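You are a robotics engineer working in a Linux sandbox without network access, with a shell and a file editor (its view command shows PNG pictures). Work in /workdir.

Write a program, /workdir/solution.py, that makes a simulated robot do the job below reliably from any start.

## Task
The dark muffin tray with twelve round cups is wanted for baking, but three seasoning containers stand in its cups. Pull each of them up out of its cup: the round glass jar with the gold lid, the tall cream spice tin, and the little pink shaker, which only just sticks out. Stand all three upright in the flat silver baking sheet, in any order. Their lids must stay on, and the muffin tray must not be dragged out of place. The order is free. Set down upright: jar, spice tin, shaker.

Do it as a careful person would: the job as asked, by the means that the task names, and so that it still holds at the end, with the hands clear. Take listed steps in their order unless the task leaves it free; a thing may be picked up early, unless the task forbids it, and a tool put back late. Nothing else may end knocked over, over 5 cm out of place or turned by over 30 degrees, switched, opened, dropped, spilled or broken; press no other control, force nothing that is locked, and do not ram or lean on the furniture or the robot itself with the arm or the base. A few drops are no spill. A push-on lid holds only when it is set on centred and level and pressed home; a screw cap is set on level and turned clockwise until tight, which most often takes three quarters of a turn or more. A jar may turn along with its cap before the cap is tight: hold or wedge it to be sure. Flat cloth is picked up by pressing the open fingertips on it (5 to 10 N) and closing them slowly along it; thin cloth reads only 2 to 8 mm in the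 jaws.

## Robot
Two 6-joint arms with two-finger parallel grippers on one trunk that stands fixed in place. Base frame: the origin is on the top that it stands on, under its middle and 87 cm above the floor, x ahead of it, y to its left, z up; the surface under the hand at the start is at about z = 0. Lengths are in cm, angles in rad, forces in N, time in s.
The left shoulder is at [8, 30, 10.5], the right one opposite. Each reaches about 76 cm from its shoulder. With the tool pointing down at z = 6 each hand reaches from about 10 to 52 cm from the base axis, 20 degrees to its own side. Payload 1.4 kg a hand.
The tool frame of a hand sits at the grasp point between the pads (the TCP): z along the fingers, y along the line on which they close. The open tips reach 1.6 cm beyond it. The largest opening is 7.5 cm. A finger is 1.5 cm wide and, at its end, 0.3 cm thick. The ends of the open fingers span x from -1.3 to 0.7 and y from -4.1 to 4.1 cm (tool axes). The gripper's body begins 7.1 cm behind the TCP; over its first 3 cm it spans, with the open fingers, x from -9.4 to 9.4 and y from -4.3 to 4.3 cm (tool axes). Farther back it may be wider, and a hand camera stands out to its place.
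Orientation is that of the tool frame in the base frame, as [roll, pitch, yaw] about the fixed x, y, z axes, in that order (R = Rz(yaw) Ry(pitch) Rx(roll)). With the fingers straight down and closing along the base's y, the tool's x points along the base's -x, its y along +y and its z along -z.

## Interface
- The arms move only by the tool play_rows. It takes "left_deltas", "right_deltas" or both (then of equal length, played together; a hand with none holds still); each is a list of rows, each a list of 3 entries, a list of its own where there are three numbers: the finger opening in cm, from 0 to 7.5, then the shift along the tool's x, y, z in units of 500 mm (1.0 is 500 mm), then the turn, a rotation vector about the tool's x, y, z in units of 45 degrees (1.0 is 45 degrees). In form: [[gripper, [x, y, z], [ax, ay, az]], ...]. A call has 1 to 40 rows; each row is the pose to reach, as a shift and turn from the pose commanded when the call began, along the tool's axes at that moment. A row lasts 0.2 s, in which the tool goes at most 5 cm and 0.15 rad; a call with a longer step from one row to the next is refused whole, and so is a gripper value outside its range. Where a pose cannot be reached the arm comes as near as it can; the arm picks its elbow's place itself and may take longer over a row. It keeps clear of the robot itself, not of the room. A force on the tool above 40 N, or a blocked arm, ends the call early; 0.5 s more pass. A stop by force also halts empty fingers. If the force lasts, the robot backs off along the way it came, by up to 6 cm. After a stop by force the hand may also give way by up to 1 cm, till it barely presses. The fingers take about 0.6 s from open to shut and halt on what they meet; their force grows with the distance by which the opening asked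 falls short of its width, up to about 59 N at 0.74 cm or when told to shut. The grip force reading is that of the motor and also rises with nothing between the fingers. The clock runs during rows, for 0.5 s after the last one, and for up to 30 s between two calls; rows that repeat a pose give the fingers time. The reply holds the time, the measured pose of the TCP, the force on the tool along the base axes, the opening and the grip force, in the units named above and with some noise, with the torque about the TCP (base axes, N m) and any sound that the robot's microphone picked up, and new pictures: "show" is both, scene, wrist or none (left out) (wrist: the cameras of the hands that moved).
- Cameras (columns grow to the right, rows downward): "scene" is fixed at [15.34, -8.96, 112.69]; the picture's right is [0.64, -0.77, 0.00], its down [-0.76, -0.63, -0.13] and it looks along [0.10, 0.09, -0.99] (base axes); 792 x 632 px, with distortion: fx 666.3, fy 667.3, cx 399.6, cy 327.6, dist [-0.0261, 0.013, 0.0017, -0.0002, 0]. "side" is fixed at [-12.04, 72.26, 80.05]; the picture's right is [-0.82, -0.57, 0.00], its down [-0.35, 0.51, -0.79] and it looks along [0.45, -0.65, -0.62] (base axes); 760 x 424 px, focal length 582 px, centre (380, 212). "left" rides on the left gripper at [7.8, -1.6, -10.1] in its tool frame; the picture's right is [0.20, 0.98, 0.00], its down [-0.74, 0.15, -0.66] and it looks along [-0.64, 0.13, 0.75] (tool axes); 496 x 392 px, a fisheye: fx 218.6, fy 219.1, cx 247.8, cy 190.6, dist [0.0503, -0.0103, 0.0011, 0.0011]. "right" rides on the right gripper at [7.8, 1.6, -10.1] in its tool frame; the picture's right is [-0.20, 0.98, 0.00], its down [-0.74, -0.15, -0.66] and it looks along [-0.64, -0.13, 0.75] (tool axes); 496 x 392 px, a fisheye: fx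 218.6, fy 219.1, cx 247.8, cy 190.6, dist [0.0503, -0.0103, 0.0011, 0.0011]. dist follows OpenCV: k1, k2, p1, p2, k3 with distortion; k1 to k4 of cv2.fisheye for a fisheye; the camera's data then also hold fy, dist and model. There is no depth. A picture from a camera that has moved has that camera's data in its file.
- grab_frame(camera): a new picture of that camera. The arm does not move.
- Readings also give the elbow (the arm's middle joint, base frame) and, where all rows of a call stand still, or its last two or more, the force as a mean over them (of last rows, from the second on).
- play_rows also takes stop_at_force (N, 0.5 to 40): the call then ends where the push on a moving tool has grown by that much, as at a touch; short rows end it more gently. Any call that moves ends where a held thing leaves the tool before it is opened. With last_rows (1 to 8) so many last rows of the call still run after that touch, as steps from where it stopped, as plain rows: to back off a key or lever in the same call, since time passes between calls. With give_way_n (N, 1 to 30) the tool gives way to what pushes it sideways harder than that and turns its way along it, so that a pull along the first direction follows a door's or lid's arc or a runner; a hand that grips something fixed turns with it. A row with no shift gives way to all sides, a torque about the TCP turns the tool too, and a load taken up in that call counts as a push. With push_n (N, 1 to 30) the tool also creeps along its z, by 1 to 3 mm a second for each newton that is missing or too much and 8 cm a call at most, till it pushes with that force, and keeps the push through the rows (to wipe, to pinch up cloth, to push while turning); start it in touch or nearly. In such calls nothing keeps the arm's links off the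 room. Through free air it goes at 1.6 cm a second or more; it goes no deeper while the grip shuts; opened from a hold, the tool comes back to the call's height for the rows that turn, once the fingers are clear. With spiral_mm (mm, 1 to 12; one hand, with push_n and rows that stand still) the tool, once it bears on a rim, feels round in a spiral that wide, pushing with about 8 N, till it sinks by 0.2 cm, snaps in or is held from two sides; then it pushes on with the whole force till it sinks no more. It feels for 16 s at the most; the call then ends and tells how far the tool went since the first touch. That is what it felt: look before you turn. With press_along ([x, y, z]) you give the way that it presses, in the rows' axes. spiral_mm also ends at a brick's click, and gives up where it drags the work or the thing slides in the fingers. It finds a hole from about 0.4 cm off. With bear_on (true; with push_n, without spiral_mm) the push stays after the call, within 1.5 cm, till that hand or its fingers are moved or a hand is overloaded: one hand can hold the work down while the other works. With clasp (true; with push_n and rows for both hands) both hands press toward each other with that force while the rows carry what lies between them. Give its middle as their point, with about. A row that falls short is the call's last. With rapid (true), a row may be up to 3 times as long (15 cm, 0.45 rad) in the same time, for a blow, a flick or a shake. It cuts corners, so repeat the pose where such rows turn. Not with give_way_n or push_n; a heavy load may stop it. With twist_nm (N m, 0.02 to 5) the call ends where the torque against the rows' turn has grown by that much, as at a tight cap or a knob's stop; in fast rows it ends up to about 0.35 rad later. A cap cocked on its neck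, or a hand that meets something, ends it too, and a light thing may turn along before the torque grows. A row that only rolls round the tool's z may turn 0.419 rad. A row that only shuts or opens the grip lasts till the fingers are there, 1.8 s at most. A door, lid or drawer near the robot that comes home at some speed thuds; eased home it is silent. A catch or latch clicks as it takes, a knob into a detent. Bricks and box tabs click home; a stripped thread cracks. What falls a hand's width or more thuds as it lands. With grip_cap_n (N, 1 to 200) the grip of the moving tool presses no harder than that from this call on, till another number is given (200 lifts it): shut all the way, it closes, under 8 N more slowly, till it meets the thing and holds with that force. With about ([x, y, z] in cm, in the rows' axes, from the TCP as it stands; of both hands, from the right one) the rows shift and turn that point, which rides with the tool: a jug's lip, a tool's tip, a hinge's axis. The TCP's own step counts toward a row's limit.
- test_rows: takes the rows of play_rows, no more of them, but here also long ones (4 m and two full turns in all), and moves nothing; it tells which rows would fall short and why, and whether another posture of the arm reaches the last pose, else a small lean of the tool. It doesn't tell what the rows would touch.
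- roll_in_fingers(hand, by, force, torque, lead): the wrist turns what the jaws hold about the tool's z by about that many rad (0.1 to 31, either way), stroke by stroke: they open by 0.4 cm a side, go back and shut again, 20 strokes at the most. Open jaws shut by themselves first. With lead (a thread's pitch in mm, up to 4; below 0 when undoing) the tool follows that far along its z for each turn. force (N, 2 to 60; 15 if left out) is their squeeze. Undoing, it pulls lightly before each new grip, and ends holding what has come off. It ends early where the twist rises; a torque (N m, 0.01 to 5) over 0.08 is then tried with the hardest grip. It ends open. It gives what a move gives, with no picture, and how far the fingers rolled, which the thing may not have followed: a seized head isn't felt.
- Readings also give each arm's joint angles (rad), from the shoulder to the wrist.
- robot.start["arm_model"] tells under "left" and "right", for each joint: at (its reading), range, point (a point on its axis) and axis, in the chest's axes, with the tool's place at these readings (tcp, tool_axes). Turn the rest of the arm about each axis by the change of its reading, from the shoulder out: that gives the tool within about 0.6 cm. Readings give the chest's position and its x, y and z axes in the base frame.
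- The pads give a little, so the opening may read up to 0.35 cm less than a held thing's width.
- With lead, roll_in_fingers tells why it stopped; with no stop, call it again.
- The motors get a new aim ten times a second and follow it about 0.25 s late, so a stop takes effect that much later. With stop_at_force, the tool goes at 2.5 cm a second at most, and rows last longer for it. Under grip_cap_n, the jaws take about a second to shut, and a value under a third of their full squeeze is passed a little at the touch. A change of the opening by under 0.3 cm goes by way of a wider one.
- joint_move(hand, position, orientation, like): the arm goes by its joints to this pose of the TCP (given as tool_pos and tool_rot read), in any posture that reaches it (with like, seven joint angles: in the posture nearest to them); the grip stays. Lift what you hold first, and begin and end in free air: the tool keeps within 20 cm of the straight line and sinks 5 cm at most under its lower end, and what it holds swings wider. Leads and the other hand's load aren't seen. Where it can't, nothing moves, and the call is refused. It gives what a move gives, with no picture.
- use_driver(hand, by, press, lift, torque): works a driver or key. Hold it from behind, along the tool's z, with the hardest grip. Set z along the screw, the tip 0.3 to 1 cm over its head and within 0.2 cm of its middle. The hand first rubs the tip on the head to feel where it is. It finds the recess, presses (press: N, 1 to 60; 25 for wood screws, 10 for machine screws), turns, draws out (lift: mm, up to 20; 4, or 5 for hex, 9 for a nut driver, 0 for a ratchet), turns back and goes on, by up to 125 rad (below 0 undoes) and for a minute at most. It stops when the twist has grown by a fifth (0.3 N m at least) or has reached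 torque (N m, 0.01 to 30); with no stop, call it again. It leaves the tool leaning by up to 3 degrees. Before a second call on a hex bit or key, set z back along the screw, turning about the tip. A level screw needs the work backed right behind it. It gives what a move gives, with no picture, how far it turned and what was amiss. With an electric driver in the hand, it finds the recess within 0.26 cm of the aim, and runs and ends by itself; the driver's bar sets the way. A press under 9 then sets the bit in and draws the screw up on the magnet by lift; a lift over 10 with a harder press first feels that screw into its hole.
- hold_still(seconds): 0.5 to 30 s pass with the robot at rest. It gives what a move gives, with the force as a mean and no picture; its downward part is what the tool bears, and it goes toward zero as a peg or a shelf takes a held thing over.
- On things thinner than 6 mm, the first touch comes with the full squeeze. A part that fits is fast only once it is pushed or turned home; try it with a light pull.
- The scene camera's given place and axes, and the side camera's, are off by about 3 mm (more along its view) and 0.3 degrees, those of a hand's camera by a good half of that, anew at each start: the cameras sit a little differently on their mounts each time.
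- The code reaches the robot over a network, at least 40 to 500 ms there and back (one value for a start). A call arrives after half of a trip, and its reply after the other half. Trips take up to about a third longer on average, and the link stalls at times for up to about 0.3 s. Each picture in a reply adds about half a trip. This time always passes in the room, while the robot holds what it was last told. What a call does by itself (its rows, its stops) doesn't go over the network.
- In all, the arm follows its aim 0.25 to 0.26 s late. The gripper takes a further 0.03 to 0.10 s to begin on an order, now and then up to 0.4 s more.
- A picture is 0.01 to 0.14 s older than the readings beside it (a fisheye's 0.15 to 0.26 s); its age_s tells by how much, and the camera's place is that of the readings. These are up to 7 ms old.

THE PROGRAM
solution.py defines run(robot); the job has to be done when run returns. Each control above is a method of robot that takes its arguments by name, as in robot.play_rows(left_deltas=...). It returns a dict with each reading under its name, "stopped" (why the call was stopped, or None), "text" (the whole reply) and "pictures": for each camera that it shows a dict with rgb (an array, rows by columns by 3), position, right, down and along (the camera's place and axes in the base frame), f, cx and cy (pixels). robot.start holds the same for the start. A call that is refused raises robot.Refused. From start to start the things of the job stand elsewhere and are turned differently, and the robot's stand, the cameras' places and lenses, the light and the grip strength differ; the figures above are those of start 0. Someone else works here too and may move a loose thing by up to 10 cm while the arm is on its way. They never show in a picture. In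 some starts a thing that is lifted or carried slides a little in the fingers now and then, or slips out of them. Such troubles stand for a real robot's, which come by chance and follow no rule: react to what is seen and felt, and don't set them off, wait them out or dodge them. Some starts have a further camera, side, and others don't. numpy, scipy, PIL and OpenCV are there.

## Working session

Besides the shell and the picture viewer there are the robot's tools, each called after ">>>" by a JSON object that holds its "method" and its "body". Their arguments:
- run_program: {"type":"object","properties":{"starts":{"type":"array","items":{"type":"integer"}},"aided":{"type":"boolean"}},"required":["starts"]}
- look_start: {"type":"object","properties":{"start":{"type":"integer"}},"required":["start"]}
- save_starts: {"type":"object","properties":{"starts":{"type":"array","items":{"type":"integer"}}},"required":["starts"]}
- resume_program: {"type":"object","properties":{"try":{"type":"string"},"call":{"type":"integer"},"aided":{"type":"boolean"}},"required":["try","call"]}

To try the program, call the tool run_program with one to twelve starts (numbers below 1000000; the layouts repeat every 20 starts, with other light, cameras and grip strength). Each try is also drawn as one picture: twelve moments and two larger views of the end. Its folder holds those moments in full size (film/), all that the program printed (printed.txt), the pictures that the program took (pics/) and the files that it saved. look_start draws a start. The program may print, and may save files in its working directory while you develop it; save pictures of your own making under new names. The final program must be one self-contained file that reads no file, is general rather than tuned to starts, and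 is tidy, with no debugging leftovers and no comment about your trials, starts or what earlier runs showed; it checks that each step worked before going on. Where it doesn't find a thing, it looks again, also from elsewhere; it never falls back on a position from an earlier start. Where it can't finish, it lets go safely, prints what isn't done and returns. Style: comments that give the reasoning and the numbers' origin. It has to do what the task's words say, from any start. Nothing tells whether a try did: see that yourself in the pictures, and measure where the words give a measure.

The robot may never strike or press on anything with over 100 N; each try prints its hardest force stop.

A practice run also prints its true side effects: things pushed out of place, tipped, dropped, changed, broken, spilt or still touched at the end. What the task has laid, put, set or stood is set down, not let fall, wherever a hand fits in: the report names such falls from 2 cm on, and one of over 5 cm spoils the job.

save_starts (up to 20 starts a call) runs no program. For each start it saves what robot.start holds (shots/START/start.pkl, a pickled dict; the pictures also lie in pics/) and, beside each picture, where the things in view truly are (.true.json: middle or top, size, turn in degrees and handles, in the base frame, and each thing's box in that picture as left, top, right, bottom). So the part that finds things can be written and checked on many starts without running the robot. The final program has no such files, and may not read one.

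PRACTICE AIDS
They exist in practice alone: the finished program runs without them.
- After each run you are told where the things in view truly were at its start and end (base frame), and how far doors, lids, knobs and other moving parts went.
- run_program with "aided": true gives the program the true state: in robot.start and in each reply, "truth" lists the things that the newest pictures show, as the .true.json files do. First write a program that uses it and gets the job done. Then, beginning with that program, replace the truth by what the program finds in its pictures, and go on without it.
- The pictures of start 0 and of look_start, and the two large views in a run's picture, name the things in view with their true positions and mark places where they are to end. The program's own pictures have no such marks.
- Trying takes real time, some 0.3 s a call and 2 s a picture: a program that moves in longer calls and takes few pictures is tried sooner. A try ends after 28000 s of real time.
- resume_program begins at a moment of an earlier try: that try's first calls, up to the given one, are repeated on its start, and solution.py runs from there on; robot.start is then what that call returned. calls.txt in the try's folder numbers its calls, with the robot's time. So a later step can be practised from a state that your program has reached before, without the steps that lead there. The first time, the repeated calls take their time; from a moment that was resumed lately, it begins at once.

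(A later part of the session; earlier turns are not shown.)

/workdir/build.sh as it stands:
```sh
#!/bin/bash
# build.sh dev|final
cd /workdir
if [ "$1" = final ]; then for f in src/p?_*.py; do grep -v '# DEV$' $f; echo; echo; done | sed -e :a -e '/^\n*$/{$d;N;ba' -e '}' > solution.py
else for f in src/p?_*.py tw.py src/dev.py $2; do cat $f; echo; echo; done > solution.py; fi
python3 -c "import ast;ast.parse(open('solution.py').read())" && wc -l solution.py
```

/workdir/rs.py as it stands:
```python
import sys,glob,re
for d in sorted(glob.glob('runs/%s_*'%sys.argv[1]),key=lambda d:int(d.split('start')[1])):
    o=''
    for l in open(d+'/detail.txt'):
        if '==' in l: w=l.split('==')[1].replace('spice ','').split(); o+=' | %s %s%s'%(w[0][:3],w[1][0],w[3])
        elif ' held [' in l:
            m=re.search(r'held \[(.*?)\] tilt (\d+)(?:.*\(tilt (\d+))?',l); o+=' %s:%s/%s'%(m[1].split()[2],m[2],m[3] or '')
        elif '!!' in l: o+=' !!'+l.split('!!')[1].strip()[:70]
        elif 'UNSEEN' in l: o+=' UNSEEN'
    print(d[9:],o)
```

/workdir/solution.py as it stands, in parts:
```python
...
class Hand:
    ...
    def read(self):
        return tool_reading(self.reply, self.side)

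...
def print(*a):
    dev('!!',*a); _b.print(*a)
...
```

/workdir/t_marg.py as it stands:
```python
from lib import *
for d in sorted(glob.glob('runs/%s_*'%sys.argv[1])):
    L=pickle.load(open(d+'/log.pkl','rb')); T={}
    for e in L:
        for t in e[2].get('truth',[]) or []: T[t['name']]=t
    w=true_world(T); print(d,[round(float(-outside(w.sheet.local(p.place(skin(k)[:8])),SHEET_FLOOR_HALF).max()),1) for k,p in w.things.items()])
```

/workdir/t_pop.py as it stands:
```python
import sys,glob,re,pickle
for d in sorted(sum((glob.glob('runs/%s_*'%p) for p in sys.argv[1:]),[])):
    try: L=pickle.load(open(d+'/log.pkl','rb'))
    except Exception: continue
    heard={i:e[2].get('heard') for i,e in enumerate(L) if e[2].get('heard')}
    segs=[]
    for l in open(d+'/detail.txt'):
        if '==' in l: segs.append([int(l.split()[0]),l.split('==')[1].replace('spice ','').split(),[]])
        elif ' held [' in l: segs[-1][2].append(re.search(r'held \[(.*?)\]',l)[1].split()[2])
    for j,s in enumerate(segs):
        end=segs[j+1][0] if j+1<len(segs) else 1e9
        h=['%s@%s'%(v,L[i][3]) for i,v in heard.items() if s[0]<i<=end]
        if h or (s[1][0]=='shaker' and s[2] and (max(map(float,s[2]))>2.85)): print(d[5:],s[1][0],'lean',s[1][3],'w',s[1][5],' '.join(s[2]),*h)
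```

>>> {"method": "run_program", "body": {"starts": [161,172,173,174,175,176,177,178,179,181,184,185], "aided": true}}

```text
start 161: the program ran to its end; ended at 266 s after 106 calls; force stops 0; side effects: none; picture: runs/036_start161/film.png
truly, at the start (base frame, cm): clove jar middle [27.8, -6.0, 7.9], turned 180.0 degrees; baking sheet top [43.6, 31.9, 0.4], turned -35.0 degrees; flowered spice tin middle [44.3, -14.0, 7.5], turned -180.0 degrees; salt shaker middle [36.0, 2.0, 2.5], turned 180.0 degrees; baking tray middle [43.6, 31.9, 0.9], turned -35.0 degrees; spice tin lid middle [44.3, -14.0, 12.4], turned -180.0 degrees; muffin tin middle [36.0, -10.0, 1.6], turned -90.0 degrees; clove jar lid middle [28.0, -6.0, 12.4], turned 180.0 degrees; salt shaker lid middle [36.0, 2.0, 4.9], turned 180.0 degrees
truly, at the end (base frame, cm): clove jar middle [44.6, 23.0, 5.3], turned -108.0 degrees; baking sheet top [43.6, 31.9, 0.4], turned -35.0 degrees; flowered spice tin middle [42.3, 33.5, 5.0], turned 169.0 degrees; salt shaker middle [30.5, 35.7, 2.5], turned -108.0 degrees; salt shaker lid middle [30.5, 35.7, 4.9], turned -108.0 degrees; spice tin lid middle [42.3, 33.5, 9.8], turned 169.0 degrees

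start 172: the program ran to its end; ended at 416 s after 147 calls; force stops 0; side effects: none; picture: runs/036_start172/film.png
truly, at the start (base frame, cm): clove jar middle [30.1, -11.0, 7.9], turned 180.0 degrees; baking sheet top [36.0, 20.0, 0.4], turned -6.0 degrees; flowered spice tin middle [46.6, -19.0, 7.5], turned -180.0 degrees; salt shaker middle [38.3, -3.0, 2.5], turned 180.0 degrees; spice tin lid middle [46.6, -19.0, 12.4], turned -180.0 degrees; baking tray middle [36.0, 20.0, 0.9], turned -6.0 degrees; muffin tin middle [38.3, -15.0, 1.6], turned -90.0 degrees; clove jar lid middle [30.3, -11.0, 12.4], turned 180.0 degrees; salt shaker lid middle [38.3, -3.0, 4.9], turned 180.0 degrees
truly, at the end (base frame, cm): clove jar middle [26.2, 22.7, 5.3], turned -163.0 degrees; baking sheet top [36.0, 20.0, 0.4], turned -6.0 degrees; flowered spice tin middle [37.2, 15.4, 5.0], turned -119.0 degrees; salt shaker middle [21.8, 13.8, 2.5], turned 165.0 degrees; clove jar lid middle [26.2, 22.7, 9.8], turned -163.0 degrees
Trouble: the jar has slid down too far to be carried on.
Trouble: the jar has slid down too far to be carried on.

start 173: the program ran to its end; ended at 260 s after 95 calls; force stops 0; side effects: none; picture: runs/036_start173/film.png
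truly, at the start (base frame, cm): clove jar middle [21.8, -31.0, 7.9], turned 180.0 degrees; baking sheet top [46.0, 1.1, 0.4], turned -179.0 degrees; flowered spice tin middle [38.3, -39.0, 7.5], turned -180.0 degrees; salt shaker middle [30.0, -23.0, 2.5], turned 180.0 degrees; spice tin lid middle [38.3, -39.0, 12.4], turned -180.0 degrees; salt shaker lid middle [30.0, -23.0, 4.9], turned 180.0 degrees; muffin tin middle [30.0, -35.0, 1.6], turned -90.0 degrees; clove jar lid middle [22.0, -31.0, 12.4], turned 180.0 degrees; baking tray middle [46.0, 1.1, 0.9], turned -179.0 degrees
truly, at the end (base frame, cm): clove jar middle [36.4, 4.9, 5.3], turned -121.0 degrees; baking sheet top [46.0, 1.1, 0.4], turned -179.0 degrees; flowered spice tin middle [44.6, -3.3, 5.0], turned -145.0 degrees; salt shaker middle [33.1, -6.4, 2.5], turned -94.0 degrees; muffin tin middle [30.0, -35.0, 1.6], turned -90.0 degrees

start 174: the program ran to its end; ended at 243 s after 97 calls; force stops 0; side effects: none; picture: runs/036_start174/film.png
truly, at the start (base frame, cm): clove jar middle [25.5, -11.0, 7.9], turned 180.0 degrees; baking sheet top [38.5, 30.2, 0.4], turned -36.0 degrees; flowered spice tin middle [42.0, -19.0, 7.5], turned -180.0 degrees; salt shaker middle [33.7, -3.0, 2.5], turned 180.0 degrees; spice tin lid middle [42.0, -19.0, 12.4], turned -180.0 degrees; baking tray middle [38.5, 30.2, 0.9], turned -36.0 degrees; muffin tin middle [33.7, -15.0, 1.6], turned -90.0 degrees; clove jar lid middle [25.7, -11.0, 12.4], turned 180.0 degrees; salt shaker lid middle [33.7, -3.0, 4.9], turned 180.0 degrees
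truly, at the end (base frame, cm): clove jar middle [37.2, 31.5, 5.3], turned -109.0 degrees; baking sheet top [38.5, 30.2, 0.4], turned -36.0 degrees; flowered spice tin middle [43.2, 21.7, 5.0], turned -126.0 degrees; salt shaker middle [27.0, 32.6, 2.5], turned -113.0 degrees; salt shaker lid middle [27.0, 32.6, 4.9], turned -113.0 degrees; clove jar lid middle [37.2, 31.5, 9.8], turned -109.0 degrees; baking tray middle [38.5, 30.2, 0.9], turned -36.0 degrees

start 175: the program ran to its end; ended at 233 s after 96 calls; force stops 0; side effects: none; picture: runs/036_start175/film.png
truly, at the start (base frame, cm): clove jar middle [21.8, -24.9, 7.9], turned 180.0 degrees; baking sheet top [32.8, 20.8, 0.4], turned -117.0 degrees; flowered spice tin middle [38.3, -32.9, 7.5], turned -180.0 degrees; salt shaker middle [30.0, -16.9, 2.5], turned 180.0 degrees; spice tin lid middle [38.3, -32.9, 12.4], turned -180.0 degrees; salt shaker lid middle [30.0, -16.9, 4.9], turned 180.0 degrees; muffin tin middle [30.0, -28.9, 1.6], turned -90.0 degrees; baking tray middle [32.8, 20.8, 0.9], turned -117.0 degrees; clove jar lid middle [22.0, -24.9, 12.4], turned 180.0 degrees
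truly, at the end (base frame, cm): clove jar middle [33.2, 20.9, 5.3], turned -105.0 degrees; baking sheet top [32.8, 20.8, 0.4], turned -117.0 degrees; flowered spice tin middle [32.7, 9.5, 5.0], turned -71.0 degrees; salt shaker middle [23.7, 12.4, 2.5], turned -111.0 degrees; muffin tin middle [30.0, -28.9, 1.6], turned -90.0 degrees

start 176: the program ran to its end; ended at 229 s after 97 calls; force stops 0; side effects: none; picture: runs/036_start176/film.png
truly, at the start (base frame, cm): clove jar middle [26.0, -11.0, 7.9], turned 180.0 degrees; baking sheet top [28.7, 28.7, 0.4], turned -96.0 degrees; flowered spice tin middle [42.5, -19.0, 7.5], turned -180.0 degrees; salt shaker middle [34.2, -3.0, 2.5], turned 180.0 degrees; spice tin lid middle [42.5, -19.0, 12.4], turned -180.0 degrees; baking tray middle [28.7, 28.7, 0.9], turned -96.0 degrees; muffin tin middle [34.2, -15.0, 1.6], turned -90.0 degrees; clove jar lid middle [26.2, -11.0, 12.4], turned 180.0 degrees; salt shaker lid middle [34.2, -3.0, 4.9], turned 180.0 degrees
truly, at the end (base frame, cm): clove jar middle [23.7, 23.1, 5.3], turned -138.0 degrees; baking sheet top [28.7, 28.7, 0.4], turned -96.0 degrees; flowered spice tin middle [32.6, 18.1, 5.0], turned -90.0 degrees; salt shaker middle [29.2, 33.1, 2.5], turned 143.0 degrees; salt shaker lid middle [29.2, 33.1, 4.9], turned 143.0 degrees; clove jar lid middle [23.7, 23.1, 9.8], turned -138.0 degrees; baking tray middle [28.7, 28.7, 0.9], turned -96.0 degrees

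start 177: the program ran to its end; ended at 241 s after 100 calls; force stops 0; side effects: none; picture: runs/036_start177/film.png
truly, at the start (base frame, cm): clove jar middle [38.7, 11.0, 7.9], turned 0.0 degrees; baking sheet top [36.8, -28.6, 0.4], turned 136.0 degrees; flowered spice tin middle [22.2, 19.0, 7.5], turned 0.0 degrees; salt shaker middle [30.5, 3.0, 2.5], turned 0.0 degrees; baking tray middle [36.8, -28.6, 0.9], turned 136.0 degrees; clove jar lid middle [38.5, 11.0, 12.4], turned 0.0 degrees; spice tin lid middle [22.2, 19.0, 12.4], turned 0.0 degrees; muffin tin middle [30.5, 15.0, 1.6], turned 90.0 degrees; salt shaker lid middle [30.5, 3.0, 4.9], turned 0.0 degrees
truly, at the end (base frame, cm): clove jar middle [38.7, -29.5, 5.3], turned -61.0 degrees; baking sheet top [36.8, -28.6, 0.4], turned 136.0 degrees; flowered spice tin middle [32.7, -18.3, 5.0], turned -62.0 degrees; salt shaker middle [25.2, -24.0, 2.5], turned -43.0 degrees; salt shaker lid middle [25.2, -24.0, 4.9], turned -43.0 degrees; clove jar lid middle [38.7, -29.5, 9.8], turned -61.0 degrees; baking tray middle [36.8, -28.6, 0.9], turned 136.0 degrees

start 178: the program ran to its end; ended at 364 s after 122 calls; force stops 0; side effects: none; picture: runs/036_start178/film.png
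truly, at the start (base frame, cm): clove jar middle [29.1, -11.0, 7.9], turned 180.0 degrees; baking sheet top [38.7, 29.1, 0.4], turned 30.0 degrees; flowered spice tin middle [45.6, -19.0, 7.5], turned -180.0 degrees; salt shaker middle [37.3, -3.0, 2.5], turned 180.0 degrees; baking tray middle [38.7, 29.1, 0.9], turned 30.0 degrees; spice tin lid middle [45.6, -19.0, 12.4], turned -180.0 degrees; muffin tin middle [37.3, -15.0, 1.6], turned -90.0 degrees; clove jar lid middle [29.3, -11.0, 12.4], turned 180.0 degrees; salt shaker lid middle [37.3, -3.0, 4.9], turned 180.0 degrees
truly, at the end (base frame, cm): clove jar middle [24.6, 28.4, 5.3], turned -145.0 degrees; baking sheet top [38.7, 29.1, 0.4], turned 30.0 degrees; flowered spice tin middle [32.3, 20.3, 5.0], turned -117.0 degrees; salt shaker middle [38.7, 28.9, 2.5], turned 133.0 degrees; clove jar lid middle [24.6, 28.4, 9.8], turned -145.0 degrees; salt shaker lid middle [38.7, 28.9, 4.9], turned 133.0 degrees; spice tin lid middle [32.3, 20.3, 9.8], turned -117.0 degrees
Trouble: the jar has slid down too far to be carried on.

start 179: the program ran to its end; ended at 256 s after 100 calls; force stops 0; side effects: none; picture: runs/036_start179/film.png
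truly, at the start (base frame, cm): clove jar middle [21.8, -19.1, 7.9], turned 180.0 degrees; baking sheet top [40.5, 15.3, 0.4], turned 164.0 degrees; flowered spice tin middle [38.3, -27.1, 7.5], turned -180.0 degrees; salt shaker middle [30.0, -11.1, 2.5], turned 180.0 degrees; spice tin lid middle [38.3, -27.1, 12.4], turned -180.0 degrees; muffin tin middle [30.0, -23.1, 1.6], turned -90.0 degrees; clove jar lid middle [22.0, -19.1, 12.4], turned 180.0 degrees; baking tray middle [40.5, 15.3, 0.9], turned 164.0 degrees; salt shaker lid middle [30.0, -11.1, 4.9], turned 180.0 degrees
truly, at the end (base frame, cm): clove jar middle [34.5, 12.6, 5.3], turned -141.0 degrees; baking sheet top [40.5, 15.3, 0.4], turned 164.0 degrees; flowered spice tin middle [46.4, 9.6, 5.0], turned -105.0 degrees; salt shaker middle [31.7, 23.1, 2.5], turned -180.0 degrees; salt shaker lid middle [31.7, 23.1, 4.9], turned -180.0 degrees; muffin tin middle [30.0, -23.1, 1.6], turned -90.0 degrees

start 181: the program ran to its end; ended at 269 s after 102 calls; force stops 0; side effects: none; picture: runs/036_start181/film.png
truly, at the start (base frame, cm): clove jar middle [27.8, -6.0, 7.9], turned 180.0 degrees; baking sheet top [43.6, 31.9, 0.4], turned -35.0 degrees; flowered spice tin middle [44.3, -14.0, 7.5], turned -180.0 degrees; salt shaker middle [36.0, 2.0, 2.5], turned 180.0 degrees; baking tray middle [43.6, 31.9, 0.9], turned -35.0 degrees; spice tin lid middle [44.3, -14.0, 12.4], turned -180.0 degrees; muffin tin middle [36.0, -10.0, 1.6], turned -90.0 degrees; clove jar lid middle [28.0, -6.0, 12.4], turned 180.0 degrees; salt shaker lid middle [36.0, 2.0, 4.9], turned 180.0 degrees
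truly, at the end (base frame, cm): clove jar middle [45.4, 22.9, 5.3], turned -109.0 degrees; baking sheet top [43.6, 31.9, 0.4], turned -35.0 degrees; flowered spice tin middle [43.3, 32.9, 5.0], turned 170.0 degrees; salt shaker middle [32.1, 34.4, 2.5], turned -110.0 degrees; salt shaker lid middle [32.1, 34.4, 4.9], turned -110.0 degrees; spice tin lid middle [43.3, 32.9, 9.8], turned 170.0 degrees

start 184: the program ran to its end; ended at 260 s after 93 calls; force stops 0; side effects: none; picture: runs/036_start184/film.png
truly, at the start (base frame, cm): clove jar middle [25.7, -11.0, 7.9], turned 180.0 degrees; baking sheet top [35.9, 23.4, 0.4], turned -5.0 degrees; flowered spice tin middle [42.2, -19.0, 7.5], turned -180.0 degrees; salt shaker middle [33.9, -3.0, 2.5], turned 180.0 degrees; spice tin lid middle [42.2, -19.0, 12.4], turned -180.0 degrees; baking tray middle [35.9, 23.4, 0.9], turned -5.0 degrees; muffin tin middle [33.9, -15.0, 1.6], turned -90.0 degrees; clove jar lid middle [25.9, -11.0, 12.4], turned 180.0 degrees; salt shaker lid middle [33.9, -3.0, 4.9], turned 180.0 degrees
truly, at the end (base frame, cm): clove jar middle [27.2, 19.2, 5.3], turned -143.0 degrees; baking sheet top [35.9, 23.4, 0.4], turned -5.0 degrees; flowered spice tin middle [40.7, 18.5, 5.0], turned -111.0 degrees; salt shaker middle [34.0, 28.8, 2.5], turned 131.0 degrees; salt shaker lid middle [34.0, 28.8, 4.9], turned 131.0 degrees; clove jar lid middle [27.2, 19.2, 9.8], turned -143.0 degrees

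start 185: the program ran to its end; ended at 235 s after 94 calls; force stops 0; side effects: none; picture: runs/036_start185/film.png
truly, at the start (base frame, cm): clove jar middle [21.8, -24.4, 7.9], turned 180.0 degrees; baking sheet top [43.4, 13.7, 0.4], turned -13.0 degrees; flowered spice tin middle [38.3, -32.4, 7.5], turned -180.0 degrees; salt shaker middle [30.0, -16.4, 2.5], turned 180.0 degrees; spice tin lid middle [38.3, -32.4, 12.4], turned -180.0 degrees; salt shaker lid middle [30.0, -16.4, 4.9], turned 180.0 degrees; muffin tin middle [30.0, -28.4, 1.6], turned -90.0 degrees; clove jar lid middle [22.0, -24.4, 12.4], turned 180.0 degrees; baking tray middle [43.4, 13.7, 0.9], turned -13.0 degrees
truly, at the end (base frame, cm): clove jar middle [37.1, 19.9, 5.3], turned -126.0 degrees; baking sheet top [43.4, 13.7, 0.4], turned -13.0 degrees; flowered spice tin middle [45.9, 11.3, 5.0], turned -118.0 degrees; salt shaker middle [35.6, 7.3, 2.5], turned -127.0 degrees; muffin tin middle [30.0, -28.4, 1.6], turned -90.0 degrees
```

```bash
cd /workdir; export OMP_NUM_THREADS=1; rm -rf keep/src_036; cp -r src keep/src_036; python3 rs.py 036 | cut -c1-330; python3 t_pop.py 036 | tail -20; python3 t_marg.py 036; grep -l "FAILED" runs/036*/detail.txt; cat runs/036_start172/printed.txt
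```

```text
start161  | tin l44 3.2:1/0 3.1:0/0 3.1:0/1 3.:0/0 3.:1/1 3.5:1/0 3.5:1/0 3.4:2/0 | jar l44 5.1:2/1 5.:0/1 5.:0/0 4.8:4/0 4.8:8/1 4.8:1/6 5.1:3/6 | sha l15 2.7:2/0 2.8:1/0 3.1:1/4 3.1:2/4
start172  | jar r42 5.:2/2 7.7:0/0 !!Trouble: the jar has slid down too far to be carried on. 7.7:0/0 9.2:2/0 9.2:2/0 9.2:0/1 8.9:1/0 | tin r30 3.2:1/2 3.1:0/2 3.1:0/2 3.1:1/2 3.:0/2 3.:0/0 | jar r45 7.8:0/0 !!Trouble: the jar has slid down too far to be carried on. 7.8:0/0 7.8:0/0 7.8:0/0 7.9:0/0 | jar r39 4.8:2/0 5.3:1/2 5.3:0
start173  | tin r20 3.3:2/0 3.3:2/0 3.3:1/1 3.3:1/1 3.3:1/1 3.3:1/1 | sha r10 2.7:3/0 2.6:1/1 2.6:1/1 | jar l49 4.8:2/2 4.9:3/2 4.8:2/1 4.9:2/1 4.8:1/0 4.8:0/0 4.8:1/0
start174  | jar l44 4.8:2/2 4.8:2/2 4.8:2/1 4.6:2/1 4.6:3/1 4.6:4/1 4.5:6/0 4.8:2/0 | tin r44 2.9:1/0 2.9:2/0 2.9:1/0 2.8:2/0 2.6:1/1 2.7:1/1 | sha l15 2.4:2/0 2.5:1/0 2.6:0/2 2.7:1/2
start175  | sha r14 2.6:2/0 2.7:1/0 2.6:0/1 2.7:1/1 | jar l45 4.9:2/2 4.9:2/2 4.9:2/1 4.7:3/1 4.8:2/1 4.8:2/0 4.7:3/1 | tin r30 3.2:1/5 3.1:2/4 3.:3/4 3.:3/4 2.9:3/4 2.9:3/4
start176  | jar r37 4.8:1/2 4.9:1/2 4.9:0/1 4.7:4/1 4.7:4/1 4.9:2/0 | tin r34 2.9:0/0 2.9:0/0 2.9:0/0 2.8:0/0 2.8:0/0 2.8:0/0 | sha l15 2.6:2/0 2.6:1/0 2.8:1/2 3.:2/4 3.:2/4
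start177  | tin l29 3.3:1/2 3.2:1/2 3.:2/2 2.9:1/2 3.:3/3 3.:2/2 | jar r46 5.:2/0 5.:2/0 5.:2/0 5.:2/0 5.:0/0 5.:0/0 4.9:0/0 4.9:1/0 | sha r25 2.5:0/0 2.5:1/0 2.5:0/0 2.5:0/1
start178  | jar r42 4.9:2/2 7.5:0/0 !!Trouble: the jar has slid down too far to be carried on. 7.5:0/0 7.5:0/0 7.4:2/0 7.4:2/0 7.5:0/0 | tin r29 3.1:2/1 3.1:1/1 3.1:0/0 3.1:0/0 3.3:0/0 3.4:2/0 | sha l14 2.6:2/0 2.8:0/3 2.8:2/5 2.9:3/5 | jar r43 4.9:1/0 4.9:0/1 4.9:0/0 4.9:0/1 4.7:2/1 4.9:0/1
start179  | jar l44 4.9:2/2 4.9:2/2 4.8:1/1 4.8:1/0 4.6:4/0 4.6:6/0 4.6:9/2 | tin r34 3.1:0/1 2.9:1/1 2.8:0/0 2.9:0/1 2.8:0/1 2.8:0/0 | sha l25 2.4:1/0 2.3:2/0 2.3:0/1 2.4:1/1
start181  | tin l45 2.9:0/0 2.6:6/1 2.6:6/0 2.7:6/0 2.7:7/0 2.7:6/0 2.6:6/0 2.6:7/1 | jar l44 4.9:2/2 4.9:1/1 4.9:1/1 4.9:0/1 5.2:1/0 5.:5/0 5.2:2/1 | sha l14 2.6:2/0 3.:2/4 3.2:4/5 3.2:3/5
start184  | jar r38 4.9:2/3 4.9:1/2 4.7:3/2 4.9:0/1 4.7:4/1 4.9:1/0 | sha l14 2.5:2/0 2.6:1/0 2.6:0/3 2.6:0/3 | tin r39 3.:1/1 3.5:0/1 3.4:0/0 3.4:0/0 3.4:0/0 3.4:2/0
start185  | sha r15 2.5:2/0 2.9:1/3 2.9:1/3 | jar l44 4.7:2/2 4.7:2/2 4.8:2/2 4.7:1/1 4.7:1/1 4.7:1/0 4.6:3/0 4.5:6/1 | tin r29 3.:0/0 3.:0/0 2.9:1/0 2.9:2/0 3.3:1/1 3.3:1/1
036_start161 shaker lean 15 w 2.8 2.7 2.8 3.1 3.1
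036_start176 shaker lean 15 w 2.8 2.6 2.6 2.8 3. 3.
036_start178 shaker lean 14 w 2.8 2.6 2.8 2.8 2.9
036_start181 shaker lean 14 w 2.8 2.6 3. 3.2 3.2
036_start185 shaker lean 15 w 2.8 2.5 2.9 2.9
runs/036_start161 [2.1, 8.6, 3.0]
runs/036_start172 [4.8, 4.3, 2.4]
runs/036_start173 [4.8, 4.5, 2.7]
runs/036_start174 [8.5, 5.1, 5.0]
runs/036_start175 [8.4, 3.7, 4.3]
runs/036_start176 [4.3, 4.8, 9.5]
runs/036_start177 [8.1, 4.7, 4.5]
runs/036_start178 [2.1, 4.5, 9.6]
runs/036_start179 [4.4, 5.4, 4.9]
runs/036_start181 [2.4, 8.5, 5.1]
runs/036_start184 [3.7, 4.4, 4.3]
runs/036_start185 [4.3, 7.1, 1.6]
Trouble: the jar has slid down too far to be carried on.
Trouble: the jar has slid down too far to be carried on.
```

```bash
cd /workdir; ./build.sh final; grep -nE "dev|DEV|truth|pickle|open\(" solution.py; awk 'length>130{print FILENAME": "FNR": "length}' solution.py; awk 'length>120' solution.py | wc -l; python3 - <<'EOF'
import ast,re
src=open('/workdir/solution.py').read(); t=ast.parse(src)
names=[n.name for n in ast.walk(t) if isinstance(n,(ast.FunctionDef,ast.ClassDef))]+[x.id for n in t.body if isinstance(n,ast.Assign) for tg in n.targets for x in ast.walk(tg) if isinstance(x,ast.Name)]+[a.asname or a.name for n in t.body if isinstance(n,(ast.Import,ast.ImportFrom)) for a in n.names]
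print('used once:',[n for n in set(names) if len(re.findall(r'\b'+n+r'\b',src))<2])
EOF
```

```text
1789 solution.py
solution.py: 201: 138
solution.py: 924: 131
solution.py: 1787: 135
31
used once: ['__getitem__', '__matmul__']
```

```bash
cd /workdir; grep -vE "look|hidden" runs/036_start172/detail.txt | sed -n 10,150p | cut -c1-140
```

```text
  5 over   l t30 [29.8 -2.3 23. ] err [ 0.02 -0.08  0.03] 0.5 F [-2.3, 3.0, -4.0] op 7.5 g 0.0  
  7 over   l t39 [10.7 57.4 23.4] err [-0.15 -0.17  0.45] 0.4 F [0.8, -0.1, 1.3] op 7.5 g 0.1  
  8 over   r t46 [ 29.4 -18.8  23.1] err [-0.06  0.08  0.12] 0.5 F [2.2, -0.2, 2.6] op 7.5 g 0.1  
  9 over   == jar right lean 42 w 6.2 
 10 pre    r t67 [ 24.7 -13.9  15.2] err [-0.15 -0.1  -0.1 ] 0.8 F [1.9, 0.3, 1.9] op 7.5 g 0.2  
 12 pre    thing q 0.34 TRUE d[ 0.1  0.1 -0.1] ang 1 (tilt 2)
 13 mid    r t74 [ 27.4 -12.4  12.1] err [ 0.02 -0.09  0.1 ] 0.9 F [-0.2, 0.4, 1.9] op 7.5 g 0.1  
 14 mid    thing q 0.35 TRUE d[ 0.1  0.  -0.1] ang 0 (tilt 2)
 15 in     r t77 [ 30.  -10.7   8.6] err [-0.    0.11 -0.09] 0.2 F [-1.8, -0.4, -0.2] op 7.5 g 0.1  
 16 in     r t79 [ 30.6 -10.5   8. ] err [ 0.01 -0.03  0.02] 0.2 F [-1.5, -0.5, 0.4] op 7.5 g 0.0  
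 17 grip   r t82 [ 30.6 -10.5   8. ] err [-0.04  0.04  0.  ] 0.4 F [-1.9, 0.3, 3.4] op 6.07 g 51.2  
 18 lift   r t84 [ 30.4 -10.6  10.4] err [-0.14 -0.09 -0.34] 0.7 F [0.6, -0.2, -4.0] op 6.07 g 50.9  
 19 lift   held [ 0.1 -0.   5. ] tilt 2 TRUE d[-0.   0.1  0. ] ang 0 (tilt 2)
 20 carry  r t87 [29.1 -3.4 11. ] err [ 0.13 -0.08  0.3 ] 0.4 F [-2.1, -2.0, 0.4] op 6.1 g 51.2  
 21 carry  held [0.6 0.2 7.7] tilt 0 TRUE d[-0.1  0.2 -0. ] ang 1 (tilt 0)
 21 carry  !! Trouble: the jar has slid down too far to be carried on.
 22 carry  held [0.6 0.2 7.7] tilt 0 TRUE d[-0.2  0.2 -0. ] ang 1 (tilt 0)
 23 lift   r t92 [29.1 -3.3 13.2] err [-0.03  0.05 -0.14] 0.4 F [-2.1, -1.3, -2.4] op 5.89 g 50.6  
 24 lift   held [0.5 0.2 9.2] tilt 2 TRUE d[ 0.1  0.4 -0.3] ang 2 (tilt 0)
 25 lift   r t96 [29.  -3.4 14.8] err [-0.09 -0.08 -0.13] 0.2 F [0.9, -0.2, -3.0] op 5.89 g 50.7  
 26 lift   held [0.4 0.2 9.2] tilt 2 TRUE d[ 0.2  0.3 -0.2] ang 2 (tilt 0)
 26 carry  new spot [20. -4.  0.] 0
 27 carry  r t99 [20.3 -3.8 13.3] err [-0.01 -0.13 -0.02] 0.8 F [1.4, 2.4, -0.4] op 5.89 g 51.3  
 28 carry  held [0.5 0.3 9.2] tilt 0 TRUE d[ 0.1  0.3 -0.1] ang 2 (tilt 1)
 30 down   r t107 [20.4 -3.5 10.9] err [0.02 0.03 0.06] 0.2 F [0.7, -0.2, 0.3] op 5.88 g 50.9  
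 31 down   r t108 [20.4 -3.5 10.5] err [0.03 0.01 0.  ] 0.2 F [0.7, -0.2, -1.2] op 5.88 g 50.9  
 32 down   r t110 [20.5 -3.4 10. ] err [ 0.04  0.05 -0.06] 0.0 F [0.0, 1.2, -0.3] op 5.88 g 50.9  
 33 down   r t111 [20.5 -3.5  9.6] err [-0.01 -0.02  0.06] 0.1 F [-0.7, 0.3, -0.4] op 5.88 g 51.2  
 34 down   r t113 [20.5 -3.5  9.3] err [ 0.   -0.01  0.02] 0.0 F [-0.5, 0.9, 0.3] op 5.88 g 50.7  
 35 down   r t114 [20.6 -3.4  9.1] err [0.09 0.11 0.21] 0.6 F [-1.3, -0.7, 4.7] op 5.88 g 51.0  
 36 down   held [1.  0.5 8.9] tilt 1 TRUE d[-0.2  0.1  0.1] ang 0 (tilt 0)
 37 down   r t118 [20.7 -3.2  9.1] err [0.15 0.11 0.02] 0.6 F [0.3, 0.7, 2.1] op 7.48 g 0.0  
 38 back   r t121 [15.7 -8.3 16. ] err [-0.02  0.28 -0.04] 0.2 F [2.4, 0.6, -2.2] op 7.48 g 0.1  
 39 survey r t129 [ 10.6 -57.7  22.9] err [-0.25 -0.14 -0.11] 0.7 F [-0.2, 2.0, -1.7] op 7.48 g 0.1  
 40 survey quick jar q 0.50 [20.4 -3.9 -0. ] TRUE d[ 0.3  0.2 -0.1] ang 0 (tilt 0)
 40 survey quick spice tin q 0.54 [ 47.  -18.3   3.1] TRUE d[-0.1  0.1  0. ] ang 0 (tilt 0)
 40 survey quick shaker q 0.52 [38.8 -2.5  0.4] TRUE d[ 0. -0.  0.] ang 0 (tilt 0)
 40 survey tray [ 38.8 -14.5] sheet [36.4 20.2] -5
 40 survey    jar  [20.4 -3.9 -0. ] tilt 0 TRUE d[ 0.3  0.2 -0.1] ang 0 (tilt 0)
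 40 survey    spice tin  [ 47.  -18.3   3.1] tilt 0 TRUE d[-0.1  0.1  0. ] ang 0 (tilt 0)
 40 survey    shaker  [38.8 -2.5  0.4] tilt 0 TRUE d[ 0. -0.  0.] ang 0 (tilt 0)
 40 survey == spice tin right lean 30 w 3.5 
 41 pre    r t152 [ 40.5 -18.4  15. ] err [-0.29  0.11  0.08] 0.5 F [2.5, 0.2, 1.6] op 6.48 g 0.1  
 43 pre    thing q 0.36 TRUE d[0.  0.2 0.1] ang 1 (tilt 0)
 44 mid    r t159 [ 43.2 -18.6  11.2] err [0.03 0.07 0.04] 0.7 F [1.8, 1.0, 1.5] op 6.48 g 0.1  
 45 mid    thing q 0.28 TRUE d[0.  0.1 0.2] ang 0 (tilt 0)
 46 in     r t163 [ 45.3 -18.5   7.3] err [-0.06  0.04  0.05] 0.2 F [-0.1, 0.6, 2.0] op 6.48 g 0.0  
 47 in     r t165 [ 45.8 -18.5   6.5] err [-0.03  0.02  0.07] 0.2 F [-1.9, -0.7, 2.3] op 6.48 g 0.1  
 48 grip   r t167 [ 46.  -18.5   6.5] err [ 0.17 -0.04  0.05] 0.7 F [-4.0, -1.5, 2.1] op 3.43 g 51.0  
 49 lift   r t169 [ 46.  -18.6   9.4] err [-0.04 -0.05 -0.44] 0.3 F [-0.5, -0.7, -2.6] op 3.43 g 50.2  
 50 lift   held [-1.  -0.   3.2] tilt 1 TRUE d[-0.2  0.1  0.2] ang 1 (tilt 2)
 51 carry  r t173 [ 49.  -10.2  10.1] err [ 0.04 -0.05  0.22] 0.4 F [-4.3, -1.7, -2.4] op 3.42 g 50.7  
 52 carry  held [-1.  -0.1  3.1] tilt 0 TRUE d[-0.3  0.3  0.3] ang 2 (tilt 2)
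 53 carry  r t176 [48.7  0.2  9.9] err [-0.02  0.06  0.03] 0.3 F [-4.2, -4.3, -3.3] op 3.42 g 50.8  
 54 carry  held [-0.9 -0.1  3.1] tilt 0 TRUE d[-0.4  0.2  0.4] ang 2 (tilt 2)
 55 carry  r t180 [43.7  8.5  8.9] err [-0.26 -0.21 -0.24] 0.6 F [3.9, 4.0, 1.5] op 3.42 g 50.6  
 56 carry  held [-0.9 -0.1  3.1] tilt 1 TRUE d[-0.5  0.2  0.7] ang 1 (tilt 2)
 57 carry  r t184 [35.5 14.9  8.3] err [-0.01 -0.05  0.02] 0.3 F [0.6, 0.8, -1.7] op 3.42 g 50.9  
 58 carry  held [-0.8 -0.1  3. ] tilt 0 TRUE d[-0.5  0.   0.8] ang 2 (tilt 2)
 60 down   r t191 [35.6 15.   5.4] err [-0.03  0.05  0.37] 0.3 F [-0.1, 0.6, 0.6] op 3.42 g 50.6  
 61 down   r t192 [35.7 15.1  5. ] err [ 0.03  0.03 -0.02] 0.1 F [-0.1, 0.7, 0.8] op 3.42 g 50.3  
 62 down   r t194 [35.7 15.1  4.6] err [0.04 0.04 0.02] 0.0 F [0.3, 0.0, 0.7] op 3.42 g 50.8  
 63 down   r t195 [35.7 15.2  4.2] err [0.01 0.11 0.03] 0.3 F [-0.4, 2.0, 2.0] op 3.42 g 51.0  
 64 down   r t197 [36.  15.5  4.1] err [0.23 0.28 0.25] 1.0 F [0.9, 0.9, 5.0] op 3.42 g 50.3  
 65 down   held [-0.8 -0.1  3. ] tilt 0 TRUE d[-0.5 -0.1  0.7] ang 1 (tilt 0)
 66 down   r t200 [35.9 15.5  4. ] err [-0.08  0.01 -0.12] 0.3 F [0.9, 0.8, 3.9] op 7.5 g 0.1  
 67 back   r t204 [33.  11.  12.1] err [-0.1  -0.04 -0.37] 0.8 F [0.8, 1.3, -0.9] op 7.5 g 0.0  
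 68 survey r t212 [ 11.4 -57.8  23.3] err [ 0.51 -0.22  0.33] 0.8 F [0.3, 3.6, -3.4] op 7.5 g 0.1  
 69 survey quick jar q 0.48 [20.4 -3.9  0. ] TRUE d[ 0.3  0.1 -0. ] ang 0 (tilt 0)
 69 survey quick spice tin q 0.44 [37.4 15.9  0.4] TRUE d[-0.1 -0.1 -0. ] ang 1 (tilt 0)
 69 survey quick shaker q 0.52 [38.8 -2.5  0.4] TRUE d[ 0.  -0.1  0. ] ang 0 (tilt 0)
 69 survey tray [ 38.8 -14.5] sheet [36.5 20.2] -5
 69 survey    jar  [20.4 -3.9  0. ] tilt 0 TRUE d[ 0.3  0.1 -0. ] ang 0 (tilt 0)
 69 survey    spice tin  [37.4 15.9  0.4] tilt 1 TRUE d[-0.1 -0.1 -0. ] ang 1 (tilt 0)
 69 survey    shaker  [38.8 -2.5  0.4] tilt 0 TRUE d[ 0.  -0.1  0. ] ang 0 (tilt 0)
 69 survey == jar right lean 45 w 6.2 
 70 pre    r t227 [15.9 -9.2 12.2] err [ 0.28 -0.04  0.18] 0.4 F [0.4, 1.5, 1.6] op 7.5 g 0.1  
 72 pre    thing q 0.34 TRUE d[ 0.1  0.1 -0. ] ang 0 (tilt 0)
 73 mid    r t234 [17.6 -6.9  9. ] err [ 0.06 -0.07  0.11] 0.3 F [-0.6, -0.2, 2.2] op 7.5 g 0.1  
 74 mid    thing q 0.37 TRUE d[ 0.   0.1 -0.1] ang 1 (tilt 0)
 75 in     r t237 [19.7 -4.6  5.5] err [ 0.   -0.03 -0.18] 0.4 F [-1.2, -1.0, 0.2] op 7.5 g 0.1  
 76 in     r t239 [20.2 -4.   5. ] err [-0.01  0.01  0.05] 0.1 F [-2.0, -1.9, -0.4] op 7.5 g 0.0  
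 77 grip   r t241 [20.2 -4.   5. ] err [0. 0. 0.] 0.3 F [-0.6, 0.6, 3.6] op 6.13 g 50.8  
 78 lift   r t244 [20.1 -4.2  8.9] err [-0.09 -0.16 -0.27] 0.7 F [0.2, 0.7, -2.5] op 6.1 g 51.0  
 79 lift   held [0.4 0.1 7.8] tilt 0 TRUE d[0.  0.1 0. ] ang 0 (tilt 0)
 79 lift   !! Trouble: the jar has slid down too far to be carried on.
 80 lift   held [0.5 0.1 7.8] tilt 0 TRUE d[-0.   0.1  0. ] ang 1 (tilt 0)
 81 lift   r t249 [20.1 -4.2 11.9] err [ 0.01 -0.05 -0.04] 0.1 F [-0.5, -0.1, -3.5] op 6.1 g 50.8  
 82 lift   held [0.5 0.1 7.8] tilt 0 TRUE d[-0.   0.1  0.1] ang 0 (tilt 0)
 82 carry  new spot [20. -4.  0.] 0
 83 carry  r t252 [20.2 -3.8 12. ] err [-0.21 -0.03  0.04] 0.4 F [1.1, -2.5, -3.0] op 6.1 g 51.0  
 84 carry  held [0.4 0.2 7.8] tilt 0 TRUE d[-0.1  0.   0.1] ang 0 (tilt 0)
 86 down   r t259 [20.4 -3.7  9.5] err [ 0.05 -0.    0.07] 0.5 F [-0.2, 0.5, 0.1] op 6.1 g 51.6  
 87 down   r t260 [20.4 -3.7  9. ] err [ 0.    0.04 -0.02] 0.0 F [0.2, -0.6, -0.8] op 6.1 g 50.8  
 88 down   r t262 [20.5 -3.7  8.6] err [ 0.06 -0.03 -0.02] 0.1 F [-1.3, 0.9, -0.2] op 6.1 g 51.0  
 89 down   r t263 [20.4 -3.7  8.3] err [-0.07  0.05  0.04] 0.1 F [0.1, 0.3, -0.1] op 6.1 g 51.2  
 90 down   r t265 [20.5 -3.6  7.9] err [0.04 0.02 0.08] 0.0 F [0.1, -0.1, -0.4] op 6.1 g 50.8  
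 91 down   r t266 [20.6 -3.4  7.8] err [0.18 0.26 0.28] 1.0 F [-1.4, -1.5, 5.7] op 6.1 g 50.9  
 92 down   held [0.5 0.1 7.9] tilt 0 TRUE d[-0.  -0.1 -0.1] ang 0 (tilt 0)
 93 down   r t270 [20.6 -3.4  7.7] err [-0.04  0.02 -0.12] 0.3 F [0.5, 0.7, 1.3] op 7.5 g 0.1  
 94 back   r t273 [16.  -8.4 14.8] err [ 0.13  0.05 -0.11] 0.6 F [0.8, 0.0, -2.3] op 7.5 g 0.0  
 95 survey r t281 [ 10.4 -57.7  22.9] err [-0.42 -0.09 -0.1 ] 0.9 F [-0.1, 1.8, -3.2] op 7.5 g 0.0  
 96 survey quick jar q 0.49 [20.6 -3.6 -0. ] TRUE d[ 0.3  0.  -0.1] ang 0 (tilt 0)
 96 survey quick spice tin q 0.49 [37.7 15.7  0.4] TRUE d[ 0.1 -0.2 -0. ] ang 0 (tilt 0)
 96 survey quick shaker q 0.52 [38.8 -2.5  0.4] TRUE d[ 0.  -0.1  0. ] ang 0 (tilt 0)
 96 survey tray [ 38.8 -14.5] sheet [36.5 20.2] -5
 96 survey    jar  [20.6 -3.6 -0. ] tilt 0 TRUE d[ 0.3  0.  -0.1] ang 0 (tilt 0)
 96 survey    spice tin  [37.7 15.7  0.4] tilt 0 TRUE d[ 0.1 -0.2 -0. ] ang 0 (tilt 0)
 96 survey    shaker  [38.8 -2.5  0.4] tilt 0 TRUE d[ 0.  -0.1  0. ] ang 0 (tilt 0)
 96 survey == jar right lean 39 w 6.2 
 97 pre    r t297 [18.7 -9.7 12.9] err [-0.34  0.05  0.24] 0.3 F [-0.4, 1.0, 0.2] op 7.5 g 0.1  
 99 pre    thing q 0.44 TRUE d[ 0.1 -0.1 -0.1] ang 0 (tilt 0)
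100 mid    r t303 [19.4 -7.2  9.3] err [-0.12 -0.05  0.11] 0.6 F [0.2, -0.6, 2.1] op 7.5 g 0.1  
101 mid    thing q 0.45 TRUE d[ 0.  -0.1 -0. ] ang 0 (tilt 0)
102 in     r t307 [20.2 -4.3  5.7] err [ 0.03  0.11 -0.07] 0.2 F [1.2, 0.2, 0.6] op 7.5 g 0.0  
103 in     r t309 [20.3 -3.8  5. ] err [ 0.02 -0.01 -0.02] 0.1 F [-1.0, -1.1, 0.0] op 7.5 g 0.1  
104 grip   r t311 [20.3 -3.7  5. ] err [ 0.05  0.04 -0.01] 0.1 F [-0.8, -1.9, 0.7] op 6.04 g 51.0  
105 lift   r t313 [20.3 -4.1  8.9] err [-0.07 -0.36 -0.26] 0.7 F [0.2, 0.1, -3.7] op 6.04 g 51.1  
106 lift   held [-0.2 -0.4  4.8] tilt 2 TRUE d[0.3 0.2 0.3] ang 3 (tilt 0)
107 carry  r t317 [21.6  3.7 10.6] err [-0.19 -0.14  0.16] 0.4 F [-0.6, -3.4, -3.0] op 6.0 g 48.7  
108 carry  held [-0.1 -0.3  5.3] tilt 1 TRUE d[0.2 0.2 0.3] ang 4 (tilt 2)
109 carry  r t320 [24.2 13.2  9.1] err [0.25 0.22 0.17] 0.7 F [-1.3, -4.2, -2.9] op 6.0 g 48.4  
110 carry  held [-0.1 -0.3  5.3] tilt 0 TRUE d[0.2 0.3 0.5] ang 3 (tilt 2)
111 carry  r t324 [26.1 23.   9. ] err [ 0.04 -0.01  0.11] 0.2 F [-2.7, -7.2, -3.4] op 6.0 g 49.1  
112 carry  held [-0.2 -0.4  5.3] tilt 1 TRUE d[0.2 0.4 0.7] ang 3 (tilt 4)
114 down   r t331 [26.  23.   7.3] err [-0.07 -0.04 -0.  ] 0.5 F [0.4, -1.4, -0.6] op 6.0 g 49.2  
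115 down   r t332 [26.  22.9  6.9] err [-0.01 -0.07  0.  ] 0.1 F [0.3, 0.5, -0.5] op 6.0 g 48.7  
116 down   r t334 [26.  23.1  6.6] err [0.02 0.19 0.08] 0.6 F [0.4, 2.7, 1.9] op 6.0 g 48.5  
117 down   r t336 [26.2 23.5  6.6] err [0.18 0.42 0.33] 1.3 F [-0.7, -0.7, 1.0] op 6.0 g 49.1  
118 down   held [0.1 0.  5.5] tilt 2 TRUE d[-0.  -0.2  0.5] ang 0 (tilt 2)
119 down   r t339 [26.2 23.5  6.5] err [-0.03 -0.02 -0.04] 0.2 F [0.7, 0.7, 1.3] op 7.5 g 0.1  
120 back   r t342 [23.9 17.8 14.3] err [ 0.02  0.1  -0.1 ] 0.2 F [3.4, 4.4, 1.1] op 7.5 g 0.1  
121 survey r t351 [ 12.7 -56.9  23. ] err [-0.42 -0.11  0.24] 0.6 F [0.4, 1.6, -1.0] op 7.5 g 0.2  
122 survey r t353 [ 10.9 -57.6  23.1] err [-0.02 -0.04  0.13] 0.3 F [0.4, -0.5, 1.6] op 7.5 g 0.0  
123 survey quick jar q 0.47 [26.7 22.9  0.4] TRUE d[ 0.1 -0.4 -0.1] ang 1 (tilt 0)
123 survey quick spice tin q 0.49 [37.7 15.7  0.4] TRUE d[ 0.1 -0.2 -0. ] ang 1 (tilt 0)
123 survey quick shaker q 0.52 [38.8 -2.5  0.4] TRUE d[ 0.  -0.1  0. ] ang 0 (tilt 0)
123 survey tray [ 38.8 -14.5] sheet [36.5 20.2] -5
123 survey    jar  [26.7 22.9  0.4] tilt 1 TRUE d[ 0.1 -0.4 -0.1] ang 1 (tilt 0)
123 survey    spice tin  [37.7 15.7  0.4] tilt 1 TRUE d[ 0.1 -0.2 -0. ] ang 1 (tilt 0)
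123 survey    shaker  [38.8 -2.5  0.4] tilt 0 TRUE d[ 0.  -0.1  0. ] ang 0 (tilt 0)
```

```bash
cd /workdir; for f in src/p?_*.py; do grep -v '# DEV$' $f | awk -v f=$f 'length>120{print f": "length": "$0}'; done
```

```text
src/p1_base.py: 129:     return np.stack([cos, -sin, 0 * cos, sin, cos, 0 * cos, 0 * cos, 0 * cos, 0 * cos + 1], -1).reshape(np.shape(angle) + (3, 3))
src/p1_base.py: 138:     return np.select([off_sheet < 0, outside(in_tray, TRAY_HALF) < 0], [np.interp(off_sheet, *SHEET_WALL), np.interp(off_cup, *CUP_WALL)])
src/p1_base.py: 121:     one = np.array([(0.7, 0, 1.6), (-1.3, 0, 1.6), (-1.3, 0.3, 1.6), *np.linspace((0.7, 0.3, 1.6), (0.7, 1.2, -1.5), 12),
src/p1_base.py: 122:         camera = [(7.8, -1.6 * self.sign, -10.1, 2.0), (5, -1.1 * self.sign, -11.5, 1.2), (2, -0.5 * self.sign, -13, 1.2)]
src/p2_vision.py: 122:     normals: np.ndarray      # of the two faces that end in a piece, as long as these are wide; zero where it always shows
src/p2_vision.py: 123:             across = np.add(normal[:2], np.array(normal[1::-1]) * u) / (np.hypot(1, u) if kind.is_round else 1) * kind.half
src/p2_vision.py: 125:         trial = np.concatenate([best, best[random.integers(len(best), size=count)] + width * random.normal(size=(count, 6))])
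src/p2_vision.py: 126:         scores.append(sum(cv2.filter2D(layers[..., k], -1, kernel[..., k], borderType=cv2.BORDER_CONSTANT) for k in range(3)))
src/p2_vision.py: 123:             fits.append((motion @ guess, agreement(picture, pieces, motion[None], 0.6).mean(), len(pieces) / len(outline)))
src/p2_vision.py: 125:         return np.linalg.norm(pose.at - world.tray.at) > 1.6 * TRAY_HALF[1] and 2 * brown.sum() <= picture.shows(floor).sum()
src/p2_vision.py: 127:     length *= edges_shown(pieces, shape.normals[::stride], poses, picture) * (sample(1 - picture.covered, pixels[:, :, 0]) > 0)
src/p2_vision.py: 125:     weight = np.maximum((sight * shape.dab_normals).sum(-1) / np.linalg.norm(sight, axis=-1) - 0.25, 0) * picture.shows(dabs)
src/p2_vision.py: 131:     odd *= (looks_like(kind, picture.tint, True) | looks_like(kind, picture.tint, False)) * picture.changed * (1 - picture.covered)
src/p2_vision.py: 123:     """Above zero if a can's top end looks like its lid from the side, below if like its foot, and zero if it is hidden."""
src/p2_vision.py: 129:     scores = np.array([explained(picture, kind, pose[None], 0.8)[0] - 40 * np.linalg.norm(turn_between(expected.axes, pose.axes))
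src/p3_plan.py: 123:     gap[..., len(link_radii):] = np.minimum(gap[..., len(link_radii):], from_robot(arm, centres[..., len(link_radii):, :]))
src/p3_plan.py: 123:         way = ways.shifted(UP * (raised * np.maximum(min(start.at[2], goal.at[2]) + rise - ways.at[..., 2], 0))[..., None])
src/p3_plan.py: 125:     grips = leaning(pinches, heading, lean[:, None]).backed(0 if kind.is_round else PINCH)   # the jar needs the pads' middle
src/p3_plan.py: 125:     for tried in arm.tried:       # if the thing is still there, that grip came to nothing, and a different one may do better
src/p3_plan.py: 122:         cost[:, widths == width] += station_cost(arm, kind, pose, grips[:, widths == width], opening, world.without(kind))
src/p3_plan.py: 124:     """For a toppled thing that can't be stood up as it lies: ways to lay it down anew, with its lid more toward the arm."""
src/p3_plan.py: 121:     # The hand should then get at it aslant from its lid's end. The wrist's roll may be too short to get there in one go.
src/p3_plan.py: 121:     cost = cost[:, None] + np.minimum(station_cost(arm, kind, poses, poses.inverse() @ aslant, FULL_OPENING, others), 50)
src/p4_act.py: 126:     return leaning(np.append(arm.base, 0) + distance[..., None] * about_z(bearing)[..., 0] + z[..., None] * UP, bearing, lean)
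src/p4_act.py: 123:     return tilt_of(pose) < 8 * DEG and outside(world.sheet.local(pose.place(skin(kind)[:8])), SHEET_FLOOR_HALF).max() < 0.3
src/p4_act.py: 124:         sheet = next(filter(None, (find_sheet(picture, replace(old, tray=tray or old.tray)) for picture in pictures)), None)
src/p4_act.py: 127:         moved = not (close_to(old.tray, self.world.tray, 0.8, 2 * DEG) and close_to(old.sheet, self.world.sheet, 0.8, 2 * DEG))
src/p4_act.py: 125:         hand.follow(hand.pose.shifted(middle_of(move.kind, move.spot).at + UP * 1.6 - middle_of(move.kind, pose).at), GENTLE)
src/p4_act.py: 124:         """The first move of the best plan. A thing that no arm can take all the way goes part of it, or is turned round."""
src/p4_act.py: 124:         moves = moves or sorted((move for kind in toppled for arm in arms for move in turning_moves(arm, kind, self.world)),
src/p4_act.py: 135:         print(f"Not done: the {kind.name} " + ("is not to be found." if kind in job.unseen else "does not stand on the baking sheet."))
```

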